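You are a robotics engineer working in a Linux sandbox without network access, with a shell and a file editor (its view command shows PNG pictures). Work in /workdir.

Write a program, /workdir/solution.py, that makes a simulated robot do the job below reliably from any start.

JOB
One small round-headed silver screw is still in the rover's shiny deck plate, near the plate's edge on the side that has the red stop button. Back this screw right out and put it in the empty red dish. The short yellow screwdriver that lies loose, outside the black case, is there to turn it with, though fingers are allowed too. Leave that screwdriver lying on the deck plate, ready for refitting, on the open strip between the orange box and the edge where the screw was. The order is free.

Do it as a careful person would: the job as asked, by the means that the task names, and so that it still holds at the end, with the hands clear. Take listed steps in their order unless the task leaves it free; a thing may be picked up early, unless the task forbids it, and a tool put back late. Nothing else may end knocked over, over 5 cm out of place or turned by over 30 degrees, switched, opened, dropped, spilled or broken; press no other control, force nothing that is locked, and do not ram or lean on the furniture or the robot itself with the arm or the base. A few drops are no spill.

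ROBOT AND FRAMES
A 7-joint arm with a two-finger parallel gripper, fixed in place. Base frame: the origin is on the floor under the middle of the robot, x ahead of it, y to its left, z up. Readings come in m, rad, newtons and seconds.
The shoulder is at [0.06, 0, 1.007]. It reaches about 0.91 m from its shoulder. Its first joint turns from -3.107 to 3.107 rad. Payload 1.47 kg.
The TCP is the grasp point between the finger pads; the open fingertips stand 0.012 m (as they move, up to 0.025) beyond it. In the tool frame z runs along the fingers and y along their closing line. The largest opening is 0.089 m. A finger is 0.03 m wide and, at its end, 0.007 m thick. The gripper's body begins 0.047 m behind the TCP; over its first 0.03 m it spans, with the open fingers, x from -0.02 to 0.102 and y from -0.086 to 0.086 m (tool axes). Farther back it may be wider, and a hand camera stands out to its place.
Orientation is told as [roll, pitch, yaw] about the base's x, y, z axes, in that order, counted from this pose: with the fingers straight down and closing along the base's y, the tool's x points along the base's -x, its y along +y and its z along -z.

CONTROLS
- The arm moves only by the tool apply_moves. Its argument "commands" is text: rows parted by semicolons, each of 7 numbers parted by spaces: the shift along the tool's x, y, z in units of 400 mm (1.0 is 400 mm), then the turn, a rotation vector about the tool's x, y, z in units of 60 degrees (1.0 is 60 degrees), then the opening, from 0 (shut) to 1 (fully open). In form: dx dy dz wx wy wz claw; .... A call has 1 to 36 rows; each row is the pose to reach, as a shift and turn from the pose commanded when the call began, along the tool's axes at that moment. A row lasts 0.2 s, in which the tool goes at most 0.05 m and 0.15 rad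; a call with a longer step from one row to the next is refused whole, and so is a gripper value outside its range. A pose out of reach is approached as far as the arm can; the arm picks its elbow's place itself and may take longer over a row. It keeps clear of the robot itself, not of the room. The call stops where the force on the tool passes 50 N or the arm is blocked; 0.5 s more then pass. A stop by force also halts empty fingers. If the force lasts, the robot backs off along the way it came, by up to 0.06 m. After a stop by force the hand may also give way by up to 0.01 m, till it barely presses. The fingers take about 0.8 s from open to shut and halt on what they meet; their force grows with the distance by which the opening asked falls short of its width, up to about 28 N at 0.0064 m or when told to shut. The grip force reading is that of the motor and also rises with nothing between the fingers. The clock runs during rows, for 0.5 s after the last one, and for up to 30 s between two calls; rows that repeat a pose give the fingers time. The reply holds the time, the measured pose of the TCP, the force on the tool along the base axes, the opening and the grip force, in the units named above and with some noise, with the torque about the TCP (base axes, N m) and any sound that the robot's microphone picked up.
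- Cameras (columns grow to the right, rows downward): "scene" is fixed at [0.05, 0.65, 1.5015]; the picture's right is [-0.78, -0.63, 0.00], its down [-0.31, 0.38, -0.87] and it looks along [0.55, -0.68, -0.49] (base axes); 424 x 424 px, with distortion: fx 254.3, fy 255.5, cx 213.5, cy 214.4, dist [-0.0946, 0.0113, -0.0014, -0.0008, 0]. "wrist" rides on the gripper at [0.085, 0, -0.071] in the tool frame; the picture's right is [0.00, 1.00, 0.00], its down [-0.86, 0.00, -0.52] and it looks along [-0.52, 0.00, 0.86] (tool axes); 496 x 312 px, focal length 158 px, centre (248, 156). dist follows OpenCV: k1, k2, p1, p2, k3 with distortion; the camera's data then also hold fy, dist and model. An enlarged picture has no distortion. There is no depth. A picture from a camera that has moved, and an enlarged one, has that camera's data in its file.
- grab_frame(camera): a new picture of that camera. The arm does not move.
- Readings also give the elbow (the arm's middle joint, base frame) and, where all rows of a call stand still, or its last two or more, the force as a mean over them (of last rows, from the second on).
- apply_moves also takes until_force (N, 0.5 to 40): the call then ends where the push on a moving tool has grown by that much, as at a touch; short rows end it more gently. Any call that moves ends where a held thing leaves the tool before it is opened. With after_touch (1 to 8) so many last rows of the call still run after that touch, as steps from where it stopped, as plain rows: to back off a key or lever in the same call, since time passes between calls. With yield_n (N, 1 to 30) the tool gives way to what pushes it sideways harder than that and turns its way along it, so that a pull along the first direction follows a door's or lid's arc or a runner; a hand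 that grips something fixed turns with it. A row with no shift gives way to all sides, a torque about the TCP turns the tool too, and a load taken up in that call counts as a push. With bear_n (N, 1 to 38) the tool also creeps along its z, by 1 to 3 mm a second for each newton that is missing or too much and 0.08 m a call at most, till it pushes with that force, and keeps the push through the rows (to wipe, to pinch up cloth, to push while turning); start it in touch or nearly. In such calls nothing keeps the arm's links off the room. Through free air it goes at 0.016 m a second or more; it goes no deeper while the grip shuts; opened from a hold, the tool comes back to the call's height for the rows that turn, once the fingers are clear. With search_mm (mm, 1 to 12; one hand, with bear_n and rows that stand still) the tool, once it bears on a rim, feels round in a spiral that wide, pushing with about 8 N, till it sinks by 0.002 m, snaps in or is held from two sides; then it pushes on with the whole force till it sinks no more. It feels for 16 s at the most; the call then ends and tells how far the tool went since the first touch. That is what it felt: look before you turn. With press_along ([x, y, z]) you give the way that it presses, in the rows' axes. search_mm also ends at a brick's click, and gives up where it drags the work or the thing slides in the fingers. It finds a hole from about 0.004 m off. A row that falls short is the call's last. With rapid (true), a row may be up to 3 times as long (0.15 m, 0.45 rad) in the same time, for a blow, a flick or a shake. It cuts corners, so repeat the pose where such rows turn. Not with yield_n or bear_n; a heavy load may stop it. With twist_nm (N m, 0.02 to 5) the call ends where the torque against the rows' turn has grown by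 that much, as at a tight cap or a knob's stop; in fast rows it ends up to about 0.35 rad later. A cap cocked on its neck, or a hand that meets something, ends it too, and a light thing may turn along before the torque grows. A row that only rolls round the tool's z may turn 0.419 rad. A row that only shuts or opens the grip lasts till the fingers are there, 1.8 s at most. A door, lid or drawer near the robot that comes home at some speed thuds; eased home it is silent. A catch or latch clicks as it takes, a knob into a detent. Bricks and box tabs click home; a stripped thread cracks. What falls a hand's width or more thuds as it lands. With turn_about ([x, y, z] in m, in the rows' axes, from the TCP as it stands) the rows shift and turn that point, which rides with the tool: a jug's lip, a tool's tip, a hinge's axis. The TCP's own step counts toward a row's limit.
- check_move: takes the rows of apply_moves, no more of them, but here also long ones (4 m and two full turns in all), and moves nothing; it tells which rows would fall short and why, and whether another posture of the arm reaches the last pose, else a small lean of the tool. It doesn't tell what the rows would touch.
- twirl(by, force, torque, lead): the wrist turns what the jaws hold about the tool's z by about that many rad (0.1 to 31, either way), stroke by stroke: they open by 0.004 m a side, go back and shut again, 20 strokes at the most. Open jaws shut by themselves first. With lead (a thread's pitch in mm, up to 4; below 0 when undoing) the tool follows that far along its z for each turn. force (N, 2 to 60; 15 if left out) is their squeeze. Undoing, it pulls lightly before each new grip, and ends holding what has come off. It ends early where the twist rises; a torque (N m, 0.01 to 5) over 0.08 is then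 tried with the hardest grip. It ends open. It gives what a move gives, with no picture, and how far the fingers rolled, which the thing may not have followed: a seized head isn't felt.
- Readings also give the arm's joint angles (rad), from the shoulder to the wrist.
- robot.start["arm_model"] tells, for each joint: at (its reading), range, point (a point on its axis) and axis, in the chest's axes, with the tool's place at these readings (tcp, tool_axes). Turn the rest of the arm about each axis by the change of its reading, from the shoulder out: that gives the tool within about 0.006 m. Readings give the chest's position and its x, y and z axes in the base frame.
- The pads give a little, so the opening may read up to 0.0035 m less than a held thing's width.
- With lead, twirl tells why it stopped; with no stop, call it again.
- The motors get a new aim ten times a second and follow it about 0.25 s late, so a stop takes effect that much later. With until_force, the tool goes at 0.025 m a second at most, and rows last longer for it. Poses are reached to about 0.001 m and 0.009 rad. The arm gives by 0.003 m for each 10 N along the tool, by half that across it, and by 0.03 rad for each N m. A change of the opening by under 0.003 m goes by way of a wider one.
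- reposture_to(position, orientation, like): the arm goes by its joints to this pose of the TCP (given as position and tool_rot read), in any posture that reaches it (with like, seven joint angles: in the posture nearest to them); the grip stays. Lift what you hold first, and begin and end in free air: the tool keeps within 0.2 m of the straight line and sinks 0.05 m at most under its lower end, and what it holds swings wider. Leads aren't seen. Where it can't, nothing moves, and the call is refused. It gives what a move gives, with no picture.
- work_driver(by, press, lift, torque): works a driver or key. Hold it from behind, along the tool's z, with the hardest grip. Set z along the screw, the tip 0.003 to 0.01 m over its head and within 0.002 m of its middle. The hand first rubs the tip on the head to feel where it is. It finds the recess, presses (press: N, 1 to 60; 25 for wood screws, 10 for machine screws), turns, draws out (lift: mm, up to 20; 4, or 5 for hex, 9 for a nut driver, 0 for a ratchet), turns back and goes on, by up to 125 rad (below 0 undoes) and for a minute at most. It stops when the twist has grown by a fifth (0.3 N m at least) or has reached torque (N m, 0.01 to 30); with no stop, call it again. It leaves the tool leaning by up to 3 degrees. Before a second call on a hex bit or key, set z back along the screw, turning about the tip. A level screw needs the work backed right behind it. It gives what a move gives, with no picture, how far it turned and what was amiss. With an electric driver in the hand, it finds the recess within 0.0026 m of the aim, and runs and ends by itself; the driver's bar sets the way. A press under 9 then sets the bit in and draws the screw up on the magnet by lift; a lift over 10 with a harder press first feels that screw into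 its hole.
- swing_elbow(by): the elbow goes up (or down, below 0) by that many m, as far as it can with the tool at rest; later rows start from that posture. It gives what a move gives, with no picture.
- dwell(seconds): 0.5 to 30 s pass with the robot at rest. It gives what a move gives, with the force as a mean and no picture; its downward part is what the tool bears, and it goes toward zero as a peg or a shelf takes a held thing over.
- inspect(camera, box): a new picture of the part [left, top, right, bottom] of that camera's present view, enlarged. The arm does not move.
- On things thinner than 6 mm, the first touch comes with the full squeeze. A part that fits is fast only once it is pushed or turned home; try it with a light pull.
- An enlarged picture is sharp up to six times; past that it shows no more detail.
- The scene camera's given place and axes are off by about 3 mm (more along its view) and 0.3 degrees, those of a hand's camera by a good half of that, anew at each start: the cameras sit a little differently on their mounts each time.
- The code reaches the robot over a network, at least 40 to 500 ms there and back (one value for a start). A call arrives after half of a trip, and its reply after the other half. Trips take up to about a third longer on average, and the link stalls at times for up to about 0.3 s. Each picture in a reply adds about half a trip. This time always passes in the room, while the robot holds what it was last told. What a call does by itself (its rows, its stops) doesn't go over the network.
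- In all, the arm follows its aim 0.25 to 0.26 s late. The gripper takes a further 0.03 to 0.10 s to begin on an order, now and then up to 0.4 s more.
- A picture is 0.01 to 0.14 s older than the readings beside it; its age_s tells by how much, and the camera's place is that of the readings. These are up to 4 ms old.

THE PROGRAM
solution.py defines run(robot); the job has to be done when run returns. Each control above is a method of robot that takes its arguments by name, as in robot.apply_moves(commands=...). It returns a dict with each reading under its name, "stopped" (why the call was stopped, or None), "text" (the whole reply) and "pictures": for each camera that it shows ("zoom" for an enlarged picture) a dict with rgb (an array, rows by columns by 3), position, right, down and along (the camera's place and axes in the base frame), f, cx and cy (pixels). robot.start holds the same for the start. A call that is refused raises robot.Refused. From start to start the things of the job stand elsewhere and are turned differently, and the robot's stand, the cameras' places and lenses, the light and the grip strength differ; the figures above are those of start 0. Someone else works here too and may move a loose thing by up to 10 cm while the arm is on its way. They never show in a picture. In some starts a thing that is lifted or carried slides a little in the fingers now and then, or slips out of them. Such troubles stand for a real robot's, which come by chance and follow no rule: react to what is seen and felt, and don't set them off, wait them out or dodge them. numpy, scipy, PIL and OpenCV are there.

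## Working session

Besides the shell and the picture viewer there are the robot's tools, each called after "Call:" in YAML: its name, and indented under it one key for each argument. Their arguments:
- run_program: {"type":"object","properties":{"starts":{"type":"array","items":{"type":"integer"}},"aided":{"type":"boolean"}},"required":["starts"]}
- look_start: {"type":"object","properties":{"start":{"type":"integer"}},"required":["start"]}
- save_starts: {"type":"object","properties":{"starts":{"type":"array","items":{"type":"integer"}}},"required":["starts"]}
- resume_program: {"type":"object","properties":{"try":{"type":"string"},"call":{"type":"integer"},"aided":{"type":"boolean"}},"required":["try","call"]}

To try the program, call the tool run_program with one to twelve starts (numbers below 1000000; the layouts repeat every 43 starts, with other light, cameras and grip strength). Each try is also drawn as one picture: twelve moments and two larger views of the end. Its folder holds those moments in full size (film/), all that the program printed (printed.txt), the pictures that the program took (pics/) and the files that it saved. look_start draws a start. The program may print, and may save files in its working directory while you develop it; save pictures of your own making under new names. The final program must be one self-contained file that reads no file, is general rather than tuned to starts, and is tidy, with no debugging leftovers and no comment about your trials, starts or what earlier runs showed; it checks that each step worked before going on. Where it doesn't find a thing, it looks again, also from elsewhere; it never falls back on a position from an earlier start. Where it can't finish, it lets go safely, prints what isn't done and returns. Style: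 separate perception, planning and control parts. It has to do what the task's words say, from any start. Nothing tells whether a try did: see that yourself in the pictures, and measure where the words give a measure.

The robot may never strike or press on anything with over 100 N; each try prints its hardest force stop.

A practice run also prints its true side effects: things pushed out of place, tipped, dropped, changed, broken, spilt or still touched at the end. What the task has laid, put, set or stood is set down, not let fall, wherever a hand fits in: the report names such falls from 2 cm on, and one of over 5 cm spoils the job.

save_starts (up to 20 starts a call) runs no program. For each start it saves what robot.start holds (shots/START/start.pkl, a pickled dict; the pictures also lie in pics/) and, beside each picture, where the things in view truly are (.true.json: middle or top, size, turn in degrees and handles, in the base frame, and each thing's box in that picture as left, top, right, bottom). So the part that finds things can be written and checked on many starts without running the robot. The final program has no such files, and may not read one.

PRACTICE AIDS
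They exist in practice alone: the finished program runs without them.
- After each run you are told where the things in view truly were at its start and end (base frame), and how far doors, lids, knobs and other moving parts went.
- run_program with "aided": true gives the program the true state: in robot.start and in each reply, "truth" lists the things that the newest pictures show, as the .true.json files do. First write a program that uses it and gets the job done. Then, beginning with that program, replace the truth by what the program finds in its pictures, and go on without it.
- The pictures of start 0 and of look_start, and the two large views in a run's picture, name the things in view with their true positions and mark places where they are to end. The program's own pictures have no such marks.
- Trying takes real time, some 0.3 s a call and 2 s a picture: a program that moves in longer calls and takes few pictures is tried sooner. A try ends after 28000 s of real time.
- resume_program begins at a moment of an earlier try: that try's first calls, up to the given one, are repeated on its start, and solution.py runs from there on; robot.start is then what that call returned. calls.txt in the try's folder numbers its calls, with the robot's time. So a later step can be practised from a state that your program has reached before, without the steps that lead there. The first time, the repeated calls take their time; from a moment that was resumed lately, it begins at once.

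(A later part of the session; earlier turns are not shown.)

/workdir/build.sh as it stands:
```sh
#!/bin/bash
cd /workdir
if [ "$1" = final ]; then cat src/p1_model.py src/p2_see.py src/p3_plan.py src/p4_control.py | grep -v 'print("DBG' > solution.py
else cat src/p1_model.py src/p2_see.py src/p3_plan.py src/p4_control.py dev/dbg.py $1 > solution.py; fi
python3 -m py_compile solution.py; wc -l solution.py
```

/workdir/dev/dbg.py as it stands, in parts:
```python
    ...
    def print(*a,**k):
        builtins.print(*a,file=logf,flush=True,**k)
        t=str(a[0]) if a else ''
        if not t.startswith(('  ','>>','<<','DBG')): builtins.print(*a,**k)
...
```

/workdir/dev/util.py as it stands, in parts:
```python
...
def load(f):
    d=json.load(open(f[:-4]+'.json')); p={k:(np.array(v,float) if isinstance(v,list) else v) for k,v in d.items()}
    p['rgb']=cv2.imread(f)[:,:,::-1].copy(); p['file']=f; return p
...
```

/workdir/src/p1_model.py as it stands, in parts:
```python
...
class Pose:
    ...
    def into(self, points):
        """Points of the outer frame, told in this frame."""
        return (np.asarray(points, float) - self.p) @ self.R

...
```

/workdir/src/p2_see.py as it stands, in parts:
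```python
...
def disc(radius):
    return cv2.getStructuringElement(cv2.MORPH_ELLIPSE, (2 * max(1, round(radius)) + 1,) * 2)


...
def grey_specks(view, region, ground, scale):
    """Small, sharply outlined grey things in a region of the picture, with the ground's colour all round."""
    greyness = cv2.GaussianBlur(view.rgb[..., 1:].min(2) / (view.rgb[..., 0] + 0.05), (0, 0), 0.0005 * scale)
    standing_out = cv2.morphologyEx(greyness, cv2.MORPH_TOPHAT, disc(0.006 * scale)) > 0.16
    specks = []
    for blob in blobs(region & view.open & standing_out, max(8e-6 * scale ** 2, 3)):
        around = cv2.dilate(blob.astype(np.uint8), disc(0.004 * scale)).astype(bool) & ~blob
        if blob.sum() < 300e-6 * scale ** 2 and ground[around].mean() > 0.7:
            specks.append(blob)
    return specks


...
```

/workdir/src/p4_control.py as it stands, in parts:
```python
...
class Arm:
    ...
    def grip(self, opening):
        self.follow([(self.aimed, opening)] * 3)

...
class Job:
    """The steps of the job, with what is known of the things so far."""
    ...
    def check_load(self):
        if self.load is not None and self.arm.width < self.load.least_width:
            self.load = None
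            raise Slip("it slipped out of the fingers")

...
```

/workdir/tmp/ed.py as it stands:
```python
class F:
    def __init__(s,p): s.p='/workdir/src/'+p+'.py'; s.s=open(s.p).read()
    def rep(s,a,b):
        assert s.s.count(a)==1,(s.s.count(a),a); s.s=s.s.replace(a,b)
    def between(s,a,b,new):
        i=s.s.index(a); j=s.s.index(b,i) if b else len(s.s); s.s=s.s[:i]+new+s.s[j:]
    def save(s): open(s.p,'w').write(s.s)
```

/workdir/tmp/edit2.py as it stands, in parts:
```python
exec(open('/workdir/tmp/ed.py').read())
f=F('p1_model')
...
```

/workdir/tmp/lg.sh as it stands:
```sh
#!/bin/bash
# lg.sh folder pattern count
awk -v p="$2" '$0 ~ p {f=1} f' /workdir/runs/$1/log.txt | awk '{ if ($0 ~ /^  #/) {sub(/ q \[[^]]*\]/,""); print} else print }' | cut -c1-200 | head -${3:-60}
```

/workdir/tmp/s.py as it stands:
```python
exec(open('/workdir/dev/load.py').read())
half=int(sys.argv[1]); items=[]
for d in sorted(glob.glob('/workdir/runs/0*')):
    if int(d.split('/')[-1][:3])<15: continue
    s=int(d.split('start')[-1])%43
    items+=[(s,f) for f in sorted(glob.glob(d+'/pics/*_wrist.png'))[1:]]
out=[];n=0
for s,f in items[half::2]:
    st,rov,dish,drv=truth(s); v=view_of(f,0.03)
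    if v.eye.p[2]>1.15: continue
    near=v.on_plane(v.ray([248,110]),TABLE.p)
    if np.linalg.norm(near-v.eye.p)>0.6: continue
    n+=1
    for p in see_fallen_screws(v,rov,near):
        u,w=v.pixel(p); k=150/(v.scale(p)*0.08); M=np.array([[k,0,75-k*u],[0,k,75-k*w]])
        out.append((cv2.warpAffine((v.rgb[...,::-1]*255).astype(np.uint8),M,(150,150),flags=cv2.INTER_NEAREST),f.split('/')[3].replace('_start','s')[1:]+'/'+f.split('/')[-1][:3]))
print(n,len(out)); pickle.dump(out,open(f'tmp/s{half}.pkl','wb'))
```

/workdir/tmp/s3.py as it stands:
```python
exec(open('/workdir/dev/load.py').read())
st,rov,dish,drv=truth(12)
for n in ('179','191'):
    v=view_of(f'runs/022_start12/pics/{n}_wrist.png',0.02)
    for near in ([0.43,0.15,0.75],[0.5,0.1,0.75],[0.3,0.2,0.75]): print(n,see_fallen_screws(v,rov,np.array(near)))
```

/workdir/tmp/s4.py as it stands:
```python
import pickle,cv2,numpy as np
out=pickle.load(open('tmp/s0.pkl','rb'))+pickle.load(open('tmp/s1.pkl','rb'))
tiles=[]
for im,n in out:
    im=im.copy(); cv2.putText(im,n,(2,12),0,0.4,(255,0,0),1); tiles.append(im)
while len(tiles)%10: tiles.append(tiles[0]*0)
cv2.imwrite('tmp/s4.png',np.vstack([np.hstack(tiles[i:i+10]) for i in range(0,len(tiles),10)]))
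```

View /workdir/tmp/s4.png

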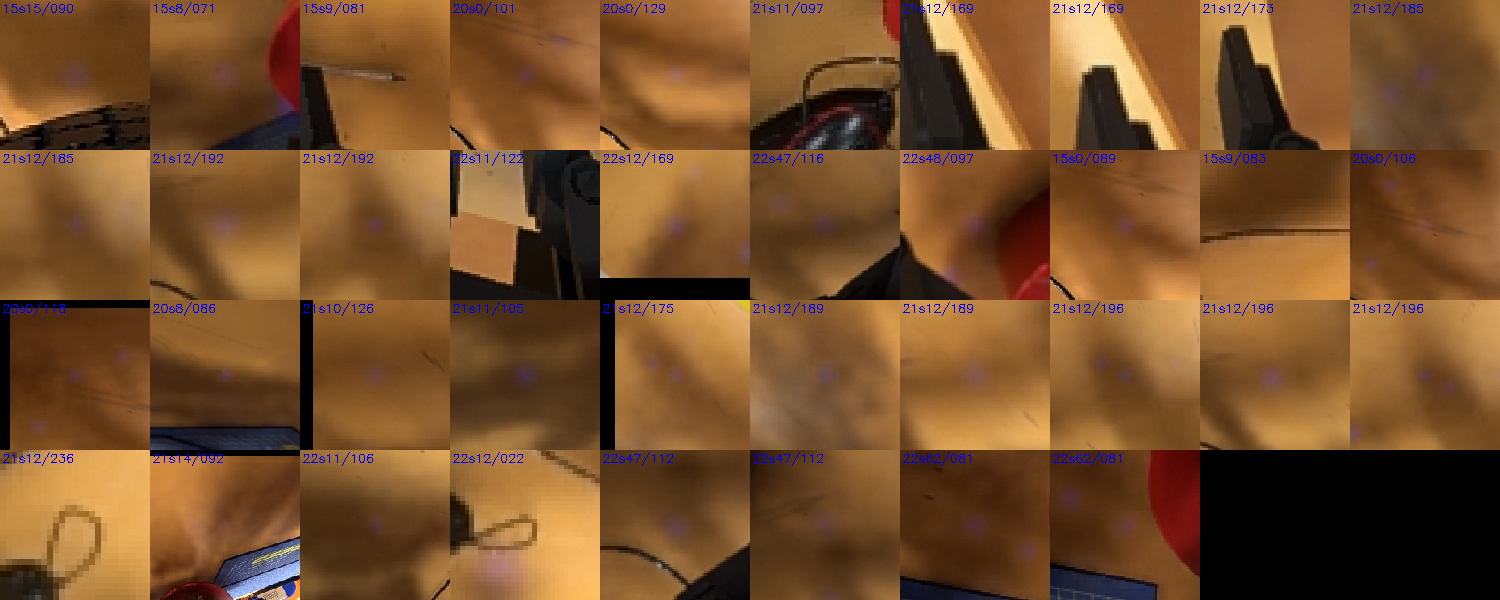

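```bash
cd /workdir && cat > tmp/e.py <<'E'
exec(open('/workdir/tmp/ed.py').read())
f=F('p2_see')
f.rep("""    greyness = cv2.GaussianBlur(view.rgb[..., 1:].min(2) / (view.rgb[..., 0] + 0.05), (0, 0), 0.0005 * scale)
    standing_out = cv2.morphologyEx(greyness, cv2.MORPH_TOPHAT, disc(0.006 * scale)) > 0.16
""","""    against_red = cv2.GaussianBlur(view.rgb[..., 1:] / (view.rgb[..., :1] + 0.05), (0, 0), 0.0005 * scale)
    standing_out = (cv2.morphologyEx(against_red, cv2.MORPH_TOPHAT, disc(0.006 * scale)) > [0.07, 0.17]).all(2)
""")
f.save()
E
python3 tmp/e.py; timeout 100 python3 tmp/s3.py; export OMP_NUM_THREADS=1; (timeout 500 python3 tmp/s.py 0 & timeout 500 python3 tmp/s.py 1; wait); python3 tmp/s4.py
```

```text
179 [array([0.42  , 0.1325, 0.7545])]
179 [array([0.42  , 0.1325, 0.7545])]
179 [array([0.42  , 0.1348, 0.7545])]
191 [array([0.4225, 0.1289, 0.7545])]
191 [array([0.4225, 0.1289, 0.7545])]
191 []
164 5
166 0
```

View /workdir/tmp/s4.png

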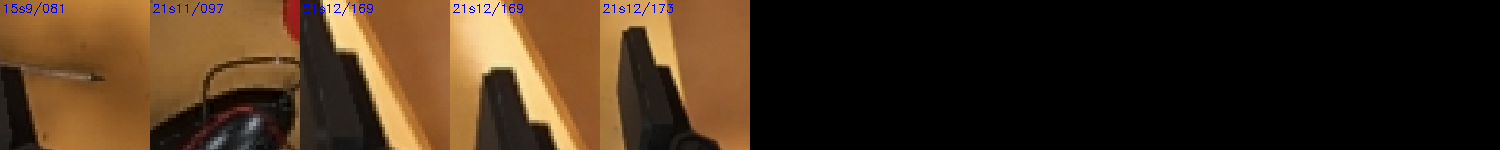

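```bash
cd /workdir && cat > tmp/inj.py <<'E'

# ---- development only: drop the screw on the way, once ----
_swing = Job.swing
def _dropping(self, q):
    _swing(self, q)
    if self.load is not None and self.load.name == "screw" and not hasattr(self, "_dropped"):
        x, y, z = self.rover.into(self.arm.at.p)
        if y < -0.13:
            self._dropped = True
            print("INJECT drop at", x, y, z)
            self.arm.grip(0.03); self.arm.grip(0.0); self.check_load()
Job.swing = _dropping
E
./build.sh tmp/inj.py
```

```text
1933 solution.py
```

Call:
run_program:
  starts: [44,48,50,52]
  aided: true

```text
start 44: the program ran to its end; ended at 302 s after 145 calls; force stops 0; side effects: deck screw was dropped, not set down; picture: runs/023_start44/film.png
truly, at the start (base frame, m): red parts dish middle [0.538, 0.09, 0.767], turned -144.0 degrees; short cross screwdriver middle [0.345, 0.133, 0.76], turned -62.0 degrees; rover deck top [0.666, 0.031, 1.068], turned -90.0 degrees; front port wheel middle [0.469, 0.32, 0.878], turned to 2.3 degrees (shut 0.0, open 360.0)
truly, at the end (base frame, m): deck screw middle [0.503, 0.169, 0.754], turned -137.0 degrees; red parts dish middle [0.538, 0.09, 0.767], turned -144.0 degrees; short cross screwdriver middle [0.644, 0.06, 1.078], turned 90.0 degrees; rover deck top [0.666, 0.032, 1.068], turned -90.0 degrees; helix antenna middle [0.695, 0.083, 1.324], turned -90.0 degrees; red stop button middle [0.652, -0.071, 1.138], slid to 0.0 (shut 0.0, open 0.006); camera wing knob middle [0.781, 0.172, 1.236], turned to -0.0 degrees (shut -90.0, open 0.0); black cable loop middle [0.822, 0.064, 1.184], slid to -0.0 (shut 0.0, open 0.018); orange box lid middle [0.838, -0.015, 1.187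], turned to 5.8 degrees (shut 6.0, open 118.0); camera head middle [0.821, 0.22, 1.228], turned to -0.0 degrees (shut 0.0, open 50.0); battery pack middle [0.85, -0.025, 1.108], turned -90.0 degrees; rover middle [0.773, 0.051, 1.053], turned -90.0 degrees; whip aerial middle [0.926, 0.145, 1.304], turned -90.0 degrees; helix antenna middle [0.97, 0.092, 1.337], turned -90.0 degrees; rear port wheel middle [0.419, -0.147, 0.878], turned to -4.5 degrees (shut 0.0, open 360.0)
truly, parts that move: front port wheel turns from 0 (shut) to 360 (open) degrees: 2.3 at the start, 2.3 to 2.5 on the way, 2.5 at the end; red stop button slides from 0 (shut) to 6 (open) mm: 0 at the start, 0 to 0 on the way, 0 at the end; orange box lid turns from 6 (shut) to 118 (open) degrees: 5.8 at the start, 5.8 to 5.8 on the way, 5.8 at the end; black cable loop slides from 0 (shut) to 18 (open) mm: -0 at the start, -0 to -0 on the way, -0 at the end; camera wing knob turns from -90 (shut) to 0 (open) degrees: -0 at the start, -0 to -0 on the way, -0 at the end; camera head turns from 0 (shut) to 50 (open) degrees: -0 at the start, -0 to -0 on the way, -0 at the end; rear port wheel turns from 0 (shut) to 360 (open) degrees: -4.7 at the start, -4.7 to -4.5 on the way, -4.5 at the end; battery isolator knob turns from 0 (shut) to 90 (open) degrees: 90 at the start, 90 to 90 on the way, 90 at the end
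INJECT drop at -0.14308441185783374 -0.1775129123137632 -0.002863371238248723
trouble: it slipped out of the fingers
trouble: there is no clear way for the arm
trouble: there is no clear way for the arm
trouble: there is no clear way for the arm
trouble: there is no clear way for the arm
trouble: there is no clear way for the arm

start 48: the program ran to its end; ended at 249 s after 143 calls; force stops 0; side effects: none; picture: runs/023_start48/film.png
truly, at the start (base frame, m): red parts dish middle [0.587, 0.138, 0.767], turned 101.0 degrees; short cross screwdriver middle [0.39, 0.249, 0.76], turned 96.0 degrees; rover deck top [0.716, 0.081, 1.068], turned -90.0 degrees; red stop button middle [0.702, -0.021, 1.138], slid to 0.0 (shut 0.0, open 0.006); helix antenna middle [0.745, 0.133, 1.324], turned -90.0 degrees; rear port wheel middle [0.469, -0.097, 0.878], turned to -4.7 degrees (shut 0.0, open 360.0)
truly, at the end (base frame, m): red parts dish middle [0.587, 0.138, 0.767], turned 101.0 degrees; short cross screwdriver middle [0.688, 0.118, 1.078], turned 90.0 degrees; rover deck top [0.716, 0.082, 1.068], turned -90.0 degrees; helix antenna middle [0.745, 0.133, 1.324], turned -90.0 degrees; red stop button middle [0.702, -0.02, 1.138], slid to 0.0 (shut 0.0, open 0.006); camera wing knob middle [0.831, 0.222, 1.236], turned to -0.0 degrees (shut -90.0, open 0.0); black cable loop middle [0.872, 0.115, 1.184], slid to -0.0 (shut 0.0, open 0.018); orange box lid middle [0.888, 0.035, 1.187], turned to 5.8 degrees (shut 6.0, open 118.0); camera head middle [0.871, 0.27, 1.228], turned to -0.0 degrees (shut 0.0, open 50.0); battery pack middle [0.9, 0.025, 1.108], turned -90.0 degrees; rover middle [0.823, 0.101, 1.053], turned -90.0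 degrees; whip aerial middle [0.976, 0.195, 1.304], turned -90.0 degrees; helix antenna middle [1.02, 0.143, 1.337], turned -90.0 degrees; rear port wheel middle [0.469, -0.097, 0.878], turned to -4.5 degrees (shut 0.0, open 360.0)
truly, parts that move: red stop button slides from 0 (shut) to 6 (open) mm: 0 at the start, 0 to 0 on the way, 0 at the end; rear port wheel turns from 0 (shut) to 360 (open) degrees: -4.7 at the start, -4.7 to -4.5 on the way, -4.5 at the end; orange box lid turns from 6 (shut) to 118 (open) degrees: 5.8 at the start, 5.8 to 5.8 on the way, 5.8 at the end; camera head turns from 0 (shut) to 50 (open) degrees: -0 at the start, -0 to -0 on the way, -0 at the end; battery isolator knob turns from 0 (shut) to 90 (open) degrees: 90 at the start, 90 to 90 on the way, 90 at the end; front port wheel turns from 0 (shut) to 360 (open) degrees: 2.3 at the start, 2.3 to 2.6 on the way, 2.6 at the end; mouse scroll wheel turns from 0 (shut) to 360 (open) degrees: 0 at the start, 0 to 0 on the way, 0 at the end; pendant reverse key slides from 0 (shut) to 2 (open) mm: -0 at the start, -0 to -0 on the way, -0 at the end
INJECT drop at -0.08784200504097067 -0.1821502813554515 -0.07294459297077752
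trouble: it slipped out of the fingers

start 50: the program ran to its end; ended at 260 s after 125 calls; force stops 0; side effects: none; picture: runs/023_start50/film.png
truly, at the start (base frame, m): red parts dish middle [0.438, -0.17, 0.767], turned -22.0 degrees; short cross screwdriver middle [0.345, -0.084, 0.76], turned -129.0 degrees; rover deck top [0.529, -0.343, 1.068], turned -135.0 degrees; helix antenna middle [0.585, -0.327, 1.324], turned -135.0 degrees; red stop button middle [0.446, -0.405, 1.138], slid to 0.0 (shut 0.0, open 0.006); front port wheel middle [0.593, 0.001, 0.878], turned to 2.3 degrees (shut 0.0, open 360.0)
truly, at the end (base frame, m): red parts dish middle [0.438, -0.17, 0.767], turned -22.0 degrees; short cross screwdriver middle [0.533, -0.304, 1.078], turned 44.0 degrees; rover deck top [0.529, -0.343, 1.068], turned -135.0 degrees; red stop button middle [0.446, -0.405, 1.138], slid to 0.0 (shut 0.0, open 0.006); helix antenna middle [0.586, -0.327, 1.324], turned -135.0 degrees; orange box lid middle [0.617, -0.497, 1.187], turned to 5.8 degrees (shut 6.0, open 118.0); camera wing knob middle [0.709, -0.325, 1.236], turned to -0.0 degrees (shut -90.0, open 0.0); battery pack middle [0.618, -0.513, 1.108], turned -135.0 degrees; rover middle [0.618, -0.404, 1.053], turned -135.0 degrees; camera head middle [0.772, -0.319, 1.228], turned to -0.0 degrees (shut 0.0, open 50.0); rear port wheel middle [0.228, -0.294, 0.878], turned to -4.5 degrees (shut 0.0, open 360.0); whip aerial middle [0.793, -0.446, 1.304], turned -135.0 degrees; helix antenna middle [0.787, -0.514, 1.337], turned -135.0 degrees
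truly, parts that move: red stop button slides from 0 (shut) to 6 (open) mm: 0 at the start, 0 to 0 on the way, 0 at the end; front port wheel turns from 0 (shut) to 360 (open) degrees: 2.3 at the start, 2.3 to 2.5 on the way, 2.5 at the end; orange box lid turns from 6 (shut) to 118 (open) degrees: 5.8 at the start, 5.8 to 5.8 on the way, 5.8 at the end; black cable loop slides from 0 (shut) to 18 (open) mm: -0 at the start, -0 to -0 on the way, -0 at the end; camera head turns from 0 (shut) to 50 (open) degrees: -0 at the start, -0 to -0 on the way, -0 at the end; battery isolator knob turns from 0 (shut) to 90 (open) degrees: 90 at the start, 90 to 90 on the way, 90 at the end; rear port wheel turns from 0 (shut) to 360 (open) degrees: -4.7 at the start, -4.7 to -4.5 on the way, -4.5 at the end; mouse scroll wheel turns from 0 (shut) to 360 (open) degrees: 0 at the start, 0 to 0 on the way, 0 at the end
INJECT drop at -0.13817743253296466 -0.13212522793266693 0.045691067961508236
trouble: it slipped out of the fingers
trouble: there is no clear way for the arm
trouble: there is no clear way for the arm
trouble: there is no clear way for the arm

start 52: the program ran to its end; ended at 410 s after 195 calls; force stops 0; side effects: none; picture: runs/023_start52/film.png
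truly, at the start (base frame, m): red parts dish middle [0.503, 0.156, 0.767], turned -103.0 degrees; short cross screwdriver middle [0.405, 0.231, 0.76], turned -142.0 degrees; rover deck top [0.626, 0.317, 1.068], turned -45.0 degrees
truly, at the end (base frame, m): red parts dish middle [0.505, 0.154, 0.767], turned -105.0 degrees; short cross screwdriver middle [0.338, 0.266, 0.759], turned -151.0 degrees; rover deck top [0.625, 0.317, 1.068], turned -45.0 degrees; red stop button middle [0.687, 0.234, 1.138], slid to 0.0 (shut 0.0, open 0.006); helix antenna middle [0.609, 0.374, 1.324], turned -45.0 degrees; black cable loop middle [0.712, 0.45, 1.184], slid to -0.0 (shut 0.0, open 0.018); orange box lid middle [0.779, 0.405, 1.187], turned to 5.8 degrees (shut 6.0, open 118.0); camera wing knob middle [0.607, 0.497, 1.236], turned to -0.0 degrees (shut -90.0, open 0.0); battery pack middle [0.795, 0.407, 1.108], turned -45.0 degrees; rover middle [0.687, 0.406, 1.053], turned -45.0 degrees; camera head middle [0.602, 0.56, 1.228], turned to -0.0 degrees (shut 0.0, open 50.0); rear port wheel middle [0.577, 0.016, 0.878], turned to -4.5 degrees (shut 0.0, open 360.0); whip aerial middle [0.729, 0.581, 1.304], turned -45.0 degrees
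truly, parts that move: red stop button slides from 0 (shut) to 6 (open) mm: 0 at the start, 0 to 0 on the way, 0 at the end; orange box lid turns from 6 (shut) to 118 (open) degrees: 5.8 at the start, 5.8 to 5.8 on the way, 5.8 at the end; black cable loop slides from 0 (shut) to 18 (open) mm: -0 at the start, -0 to -0 on the way, -0 at the end; camera wing knob turns from -90 (shut) to 0 (open) degrees: -0 at the start, -0 to -0 on the way, -0 at the end; camera head turns from 0 (shut) to 50 (open) degrees: -0 at the start, -0 to -0 on the way, -0 at the end; rear port wheel turns from 0 (shut) to 360 (open) degrees: -4.7 at the start, -4.7 to -4.5 on the way, -4.5 at the end; battery isolator knob turns from 0 (shut) to 90 (open) degrees: 90 at the start, 90 to 90 on the way, 90 at the end; front port wheel turns from 0 (shut) to 360 (open) degrees: 2.3 at the start, 2.3 to 2.6 on the way, 2.6 at the end
INJECT drop at -0.011239955404246922 -0.21985493159457534 -0.10538461193943002
trouble: it slipped out of the fingers
trouble: there is no clear way for the arm
trouble: there is no clear way for the arm
trouble: there is no clear way for the arm
trouble: there is no clear way for the arm
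trouble: it has left the fingers, but it shows neither in the dish nor on the table
Not done: the screw is not in the dish (it has left the fingers, but it shows neither in the dish nor on the table).
trouble: it slipped out of the fingers
trouble: there is no clear way for the arm
trouble: there is no clear way for the arm
trouble: there is no clear way for the arm
trouble: there is no clear way for the arm
trouble: there is no clear way for the arm
trouble: there is no clear way for the arm
trouble: there is no clear way for the arm
Not done: the screwdriver is not on the strip (there is no clear way for the arm).
```

```bash
cd /workdir; for s in 44 48; do echo == $s; tmp/lg.sh 023_start$s INJECT 75 | cut -c1-170; done
```

```text
== 44
INJECT drop at -0.14308441185783374 -0.1775129123137632 -0.002863371238248723
  #55 apply t=109.8 [-0.1435 -0.1767 -0.0024] F [0.7, -0.5, -0.7] w 0.0296   ['heard: thud']
      TRUE deck screw [-0.116 -0.175 -0.316] yaw -47 tilt 90
  #56 apply t=111.4 [-0.1435 -0.1767 -0.0024] F [-0.1, -0.7, -0.5] w 0.0   
trouble: it slipped out of the fingers
>> fetch_fallen_screw
  #57 apply t=113.0 [-0.1435 -0.1767 -0.0024] F [0.7, 0.3, -0.1] w 0.0359   
>> look_from [-0.05, -0.33, -0.03] [-0.05, -0.14, -0.32]
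  #58 repos t=114.7 [-0.0789 -0.2344 -0.0787] F [0.4, -1.2, 0.6] w 0.0359 dq 0.06  
  #59 dwell t=115.9 [-0.0789 -0.2342 -0.0786] F [-0.7, 0.2, 0.1] w 0.0359   
  #60 grab_fr
DBG watch (array([-0.0337, -0.143 , -0.3155]), np.float64(1.0)) True 1 (array([-0.0781, -0.3371, -0.3008]), array([0.873 , 0.4859]))
DBG fallen [array([-0.1185, -0.1813, -0.3154]), array([-0.2287, -0.0091, -0.33  ])]
>> pick_screw
trouble: there is no clear way for the arm
>> pick_screw
trouble: there is no clear way for the arm
>> look_from [-0.03, -0.25, -0.14] [-0.15, -0.02, -0.32]
  #61 repos t=141.4 [-0.0639 -0.1799 -0.1628] F [0.6, -0.3, -0.2] w 0.0359 dq 0.07  
  #62 repos t=142.3 [-0.0753 -0.1751 -0.1547] F [-0.1, 0.0, -1.5] w 0.0359 dq 0.07  
  #63 dwell t=143.4 [-0.0752 -0.1754 -0.1547] F [-0.7, 0.2, 0.3] w 0.0359   
  #64 grab_fr
DBG watch (array([-0.0344, -0.1438, -0.3155]), np.float64(1.0)) True 1 (array([-0.0781, -0.3371, -0.3008]), array([0.873 , 0.4859]))
DBG fallen [array([-0.184 , -0.0214, -0.3264])]
>> pick_screw
trouble: there is no clear way for the arm
>> look_from [-0.08, -0.25, -0.15] [0.1, -0.1, -0.3]
  #65 repos t=157.3 [-0.0042 -0.1881 -0.1533] F [1.0, -0.1, 0.2] w 0.0359 dq 0.07  
  #66 dwell t=158.5 [-0.0046 -0.1887 -0.1535] F [-1.0, -0.2, 0.0] w 0.0359   
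  #67 grab_fr
DBG watch (array([-0.0376, -0.1455, -0.3157]), np.float64(1.0)) True 1 (array([-0.0781, -0.3371, -0.3008]), array([0.873 , 0.4859]))
DBG fallen []
>> look_from [-0.42, -0.1, 0.05] [-0.33, 0.05, -0.33]
  #68 repos t=162.1 [-0.083  -0.1948 -0.059 ] F [0.2, 1.0, -0.5] w 0.0359 dq 0.07  
  #69 repos t=163.3 [-0.1764 -0.1652  0.004 ] F [-0.2, 0.4, 0.2] w 0.0359 dq 0.07  
  #70 repos t=165.0 [-0.3376 -0.0808 -0.0272] F [-0.5, -0.6, -0.1] w 0.0359 dq 0.01  
  #71 dwell t=166.2 [-0.3376 -0.0808 -0.0269] F [1.1, 1.0, -0.2] w 0.0359   
  #72 grab_fr
DBG watch (array([-0.0376, -0.1455, -0.3157]), np.float64(1.0)) True 1 (array([-0.0781, -0.3371, -0.3008]), array([0.873 , 0.4859]))
DBG fallen [array([-0.2892, -0.0005, -0.3346])]
>> pick_screw
trouble: there is no clear way for the arm
>> look_from [0.0, -0.2, -0.21] [-0.25, 0.05, -0.31]
  #73 repos t=179.9 [-0.3798 -0.1559 -0.0247] F [0.8, -0.4, -0.3] w 0.0359 dq 0.04  
  #74 repos t=184.4 [-0.1713 -0.1702  0.0128] F [0.1, 0.1, -0.4] w 0.0359 dq 2.79 like [ 1.91 -1.37 -1.55  2.82 -0.33 -0.89 -0.1 ]  
  #75 repos t=187.7 [-0.1059 -0.22   -0.0957] F [0.8, -0.2, 0.4] w 0.0359 dq 0.01  
  #76 repos t=189.7 [-0.0793 -0.172  -0.1894] F [-1.1, 0.0, -0.2] w 0.0359 dq 0.05  
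  #77 repos t=191.1 [-0.0959 -0.1637 -0.2116] F [0.6, -0.2, 0.0] w 0.0359 dq 0.01  
  #78 dwell t=192.2 [-0.0958 -0.1637 -0.2115] F [-0.4, 0.2, -0.5] w 0.0359   
  #79 grab_fr
DBG watch (array([-0.0376, -0.1455, -0.3157]), np.float64(1.0)) True 1 (array([-0.0781, -0.3371, -0.3008]), array([0.873 , 0.4859]))
DBG fallen [array([-0.1265, -0.1804, -0.316 ])]
>> pick_screw
trouble: there is no clear way for the arm
>> look_from [-0.3, -0.38, 0.05] [-0.4, -0.25, -0.32]
  #80 repos t=203.7 [-0.0901 -0.1697 -0.1903] F [-0.5, -0.2, 0.3] w 0.0359 dq 0.02  
  #81 repos t=204.7 [-0.0795 -0.1837 -0.1172] F [0.1, 0.7, -0.9] w 0.0359 dq 0.02  
  #82 repos t=206.7 [-0.2745 -0.2934  0.0604] F [-0.7, -0.7, -0.3] w 0.0359 dq 0.06  
  #83 repos t=208.2 [-0.2645 -0.3469 -0.0514] F [-0.2, 0.9, -0.2] w 0.0359 dq 0.04  
  #84 dwell t=209.3 [-0.265  -0.347  -0.0512] F [0.8, 0.3, -0.3] w 0.0359   
  #85 grab_fr
DBG watch (array([-0.0376, -0.1455, -0.3157]), np.float64(1.0)) True 1 (array([-0.0811, -0.3348, -0.3011]), array([0.8751, 0.482 ]))
DBG fallen []
>> look_from [0.2, -0.42, 0.05] [0.3, -0.27, -0.3]
  #86 repos t=213.0 [ 0.2141 -0.3237  0.0248] F [-0.4, 0.9, 1.1] w 0.0359 dq 0.16 like [ 0.37 -1.52 -0.84  2.66 -0.79  1.1  -1.  ]  
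  #87 repos t=214.1 [ 0.2684 -0.4225 -0.035 ] F [0.3, -0.1, 0.2] w 0.0359 dq 0.07  
  #88 dwell t=215.3 [ 0.2689 -0.4223 -0.0344] F [1.4, 0.1, 0.1] w 0.0359   
  #89 grab_fr
DBG watch (array([-0.0376, -0.1455, -0.3157]), np.float64(1.0)) True 1 (array([-0.0811, -0.3348, -0.3011]), array([0.8751, 0.482 ]))
DBG fallen []
>> screw_shows_in_dish
  #90 inspect
>> look_from [-0.05, -0.33, -0.03]
  #91 repos t=219.7 [ 0.1525 -0.2784  0.0387] F [0.2, -0.8, -0.4] w 0.0359 dq 0.28 like [ 0.55 -1.52 -0.83  2.69 -0.84  0.97 -1.27]  
  #92 repos t=221.1 [ 0.0426 -0.2522 -0.0257] F [-0.1, 0.3, 0.2] w 0.0359 dq 0.01  
== 48
INJECT drop at -0.08784200504097067 -0.1821502813554515 -0.07294459297077752
  #54 apply t=108.7 [-0.0883 -0.1825 -0.0729] F [-0.6, 0.7, -0.4] w 0.0299   ['heard: thud']
      TRUE deck screw [-0.064 -0.243 -0.31 ] yaw 102 tilt 90
  #55 apply t=110.3 [-0.0883 -0.1824 -0.0729] F [0.5, 0.2, -0.3] w 0.0   
trouble: it slipped out of the fingers
>> fetch_fallen_screw
  #56 apply t=111.9 [-0.0883 -0.1824 -0.0729] F [-0.2, 0.6, -0.5] w 0.0358   
>> look_from [-0.05, -0.33, -0.03] [-0.05, -0.14, -0.32]
  #57 repos t=113.7 [-0.043  -0.2285 -0.0746] F [0.2, 0.1, -0.6] w 0.0358 dq 0.01  
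  #58 dwell t=114.8 [-0.0432 -0.2289 -0.0747] F [-0.4, -1.5, -0.4] w 0.0358   
  #59 grab_fr
DBG watch (array([-0.0322, -0.1396, -0.3157]), np.float64(1.0)) True 1 (array([-0.1458, -0.3349, -0.3057]), array([-0.9925, -0.1031]))
DBG fallen [array([-0.0684, -0.2416, -0.3096])]
>> pick_screw
  #60 repos t=121.4 [-0.0486 -0.2427 -0.2414] F [-1.1, 0.3, 0.0] w 0.0358 dq 0.05  
  #61 repos t=122.3 [-0.073  -0.2391 -0.2394] F [-0.2, 0.2, 0.5] w 0.0358 dq 0.05  
  #62 apply t=123.1 [-0.073  -0.2394 -0.2394] F [0.1, -0.6, 0.7] w 0.0358   
  #63 apply t=124.3 [-0.0749 -0.2387 -0.2399] F [0.2, 0.8, -0.2] w 0.0358   
  #64 inspect
DBG close []
>> look_from [-0.03, -0.25, -0.14] [-0.15, -0.02, -0.32]
  #65 repos t=128.6 [-0.0392 -0.1878 -0.1803] F [-0.1, -0.9, -1.7] w 0.0358 dq 0.03  
  #66 repos t=130.2 [-0.0593 -0.1742 -0.1623] F [0.6, -0.8, 0.2] w 0.0358 dq 0.09  
  #67 repos t=131.3 [-0.0746 -0.1742 -0.1535] F [0.1, -0.3, 0.1] w 0.0358 dq 0.01  
  #68 dwell t=132.4 [-0.0746 -0.1743 -0.1536] F [0.0, 0.9, 0.1] w 0.0358   
  #69 grab_fr
DBG watch (array([-0.0345, -0.1397, -0.3158]), np.float64(1.0)) True 1 (array([-0.1458, -0.3349, -0.3057]), array([-0.9925, -0.1031]))
DBG fallen []
>> look_from [-0.08, -0.25, -0.15] [0.1, -0.1, -0.3]
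  #70 repos t=136.2 [-0.0043 -0.1889 -0.1535] F [-0.6, -0.2, -0.4] w 0.0358 dq 0.05  
  #71 dwell t=137.3 [-0.0042 -0.1888 -0.1536] F [-0.8, -0.3, -0.1] w 0.0358   
  #72 grab_fr
DBG watch (array([-0.0323, -0.1416, -0.3156]), np.float64(1.0)) True 1 (array([-0.1458, -0.3349, -0.3057]), array([-0.9925, -0.1031]))
DBG fallen []
>> look_from [-0.42, -0.1, 0.05] [-0.33, 0.05, -0.33]
  #73 repos t=140.8 [-0.0801 -0.1966 -0.0615] F [0.2, 0.0, -0.2] w 0.0358 dq 0.05  
  #74 repos t=142.7 [-0.18   -0.1641  0.0088] F [0.0, -0.3, 0.3] w 0.0358 dq 0.01  
  #75 repos t=144.2 [-0.3437 -0.0943 -0.032 ] F [1.0, -0.2, 1.3] w 0.0358 dq 0.01  
  #76 dwell t=145.3 [-0.3434 -0.0946 -0.0324] F [-0.4, -0.1, 0.7] w 0.0358   
  #77 grab_fr
DBG watch (array([-0.0323, -0.1416, -0.3156]), np.float64(1.0)) True 1 (array([-0.1458, -0.3349, -0.3057]), array([-0.9925, -0.1031]))
DBG fallen []
>> look_from [0.0, -0.2, -0.21] [-0.25, 0.05, -0.31]
  #78 repos t=151.3 [-0.2378 -0.1508  0.0162] F [0.2, 0.6, -0.6] w 0.0358 dq 0.07  
  #79 repos t=153.0 [-0.1148 -0.1811 -0.0319] F [0.1, -0.1, 0.5] w 0.0358 dq 0.04  
  #80 repos t=154.3 [-0.0747 -0.1905 -0.1317] F [-0.1, 0.8, -0.9] w 0.0358 dq 0.10  
  #81 repos t=155.8 [-0.095  -0.1615 -0.2112] F [-0.7, -0.3, 0.4] w 0.0358 dq 0.04  
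  #82 repos t=156.7 [-0.096  -0.1624 -0.2119] F [0.5, -0.3, 0.0] w 0.0358 dq 0.06  
  #83 dwell t=157.8 [-0.0962 -0.1623 -0.2116] F [0.5, 0.4, -0.4] w 0.0358   
  #84 grab_fr
DBG watch (array([-0.0352, -0.143 , -0.3157]), np.float64(1.0)) True 2 (array([-0.1458, -0.3349, -0.3057]), array([-0.9925, -0.1031]))
DBG fallen []
>> look_from [-0.3, -0.38, 0.05] [-0.4, -0.25, -0.32]
  #85 repos t=163.0 [-0.0752 -0.1861 -0.1705] F [0.4, 0.1, -0.9] w 0.0358 dq 0.07  
  #86 repos t=164.3 [-0.1151 -0.2247 -0.073 ] F [0.8, -0.9, 1.3] w 0.0358 dq 0.07  
  #87 repos t=166.1 [-0.212  -0.2835 -0.03  ] F [-0.6, -0.8, -1.0] w 0.0358 dq 0.05  
  #88 repos t=167.2 [-0.2933 -0.3972 -0.0597] F [-0.8, 0.1, -0.5] w 0.0358 dq 0.07  
  #89 dwell t=168.3 [-0.2931 -0.397  -0.0599] F [0.1, 0.6, -0.8] w 0.0358   
  #90 grab_fr
DBG watch (array([-0.0399, -0.1479, -0.3159]), np.float64(1.0)) True 1 (array([-0.1499, -0.3404, -0.3058]), array([-0.9947, -0.0784]))
DBG fallen [array([-0.0683, -0.2461, -0.3094])]
>> pick_screw
  #91 repos t=174.5 [-0.2552 -0.2195  0.0164] F [0.2, -0.5, -0.2] w 0.0358 dq 0.02  
  #92 repos t=176.5 [-0.1375 -0.2302 -0.0606] F [0.2, 0.1, -0.3] w 0.0358 dq 0.03  
  #93 repos t=177.7 [-0.0778 -0.2228 -0.1516] F [-0.2, -0.1, 0.4] w 0.0358 dq 0.09  
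  #94 repos t=179.6 [-0.0734 -0.2439 -0.2392] F [0.6, -0.1, -0.2] w 0.0358 dq 0.07  
  #95 apply t=180.4 [-0.0729 -0.2433 -0.239 ] F [-0.3, -0.1, -0.3] w 0.0358   
  #96 apply t=181.7 [-0.0736 -0.2439 -0.2392] F [-0.5, -0.1, 0.5] w 0.0358   
  #97 inspect
DBG close []
>> look_from [0.2, -0.42, 0.05] [0.3, -0.27, -0.3]
  #98 repos t=185.5 [ 0.0145 -0.214  -0.0573] F [-0.5, 1.2, -0.8] w 0.0358 dq 0.00  
  #99 repos t=186.8 [ 0.135  -0.2404  0.0328] F [0.6, -0.3, 0.3] w 0.0358 dq 0.00  
  #100 repos t=188.8 [ 0.2639 -0.3412  0.0034] F [1.3, 1.3, -0.3] w 0.0358 dq 0.01  
  #101 repos t=189.6 [ 0.2681 -0.3515 -0.0062] F [0.3, -0.3, 0.3] w 0.0358 dq 0.01  
```

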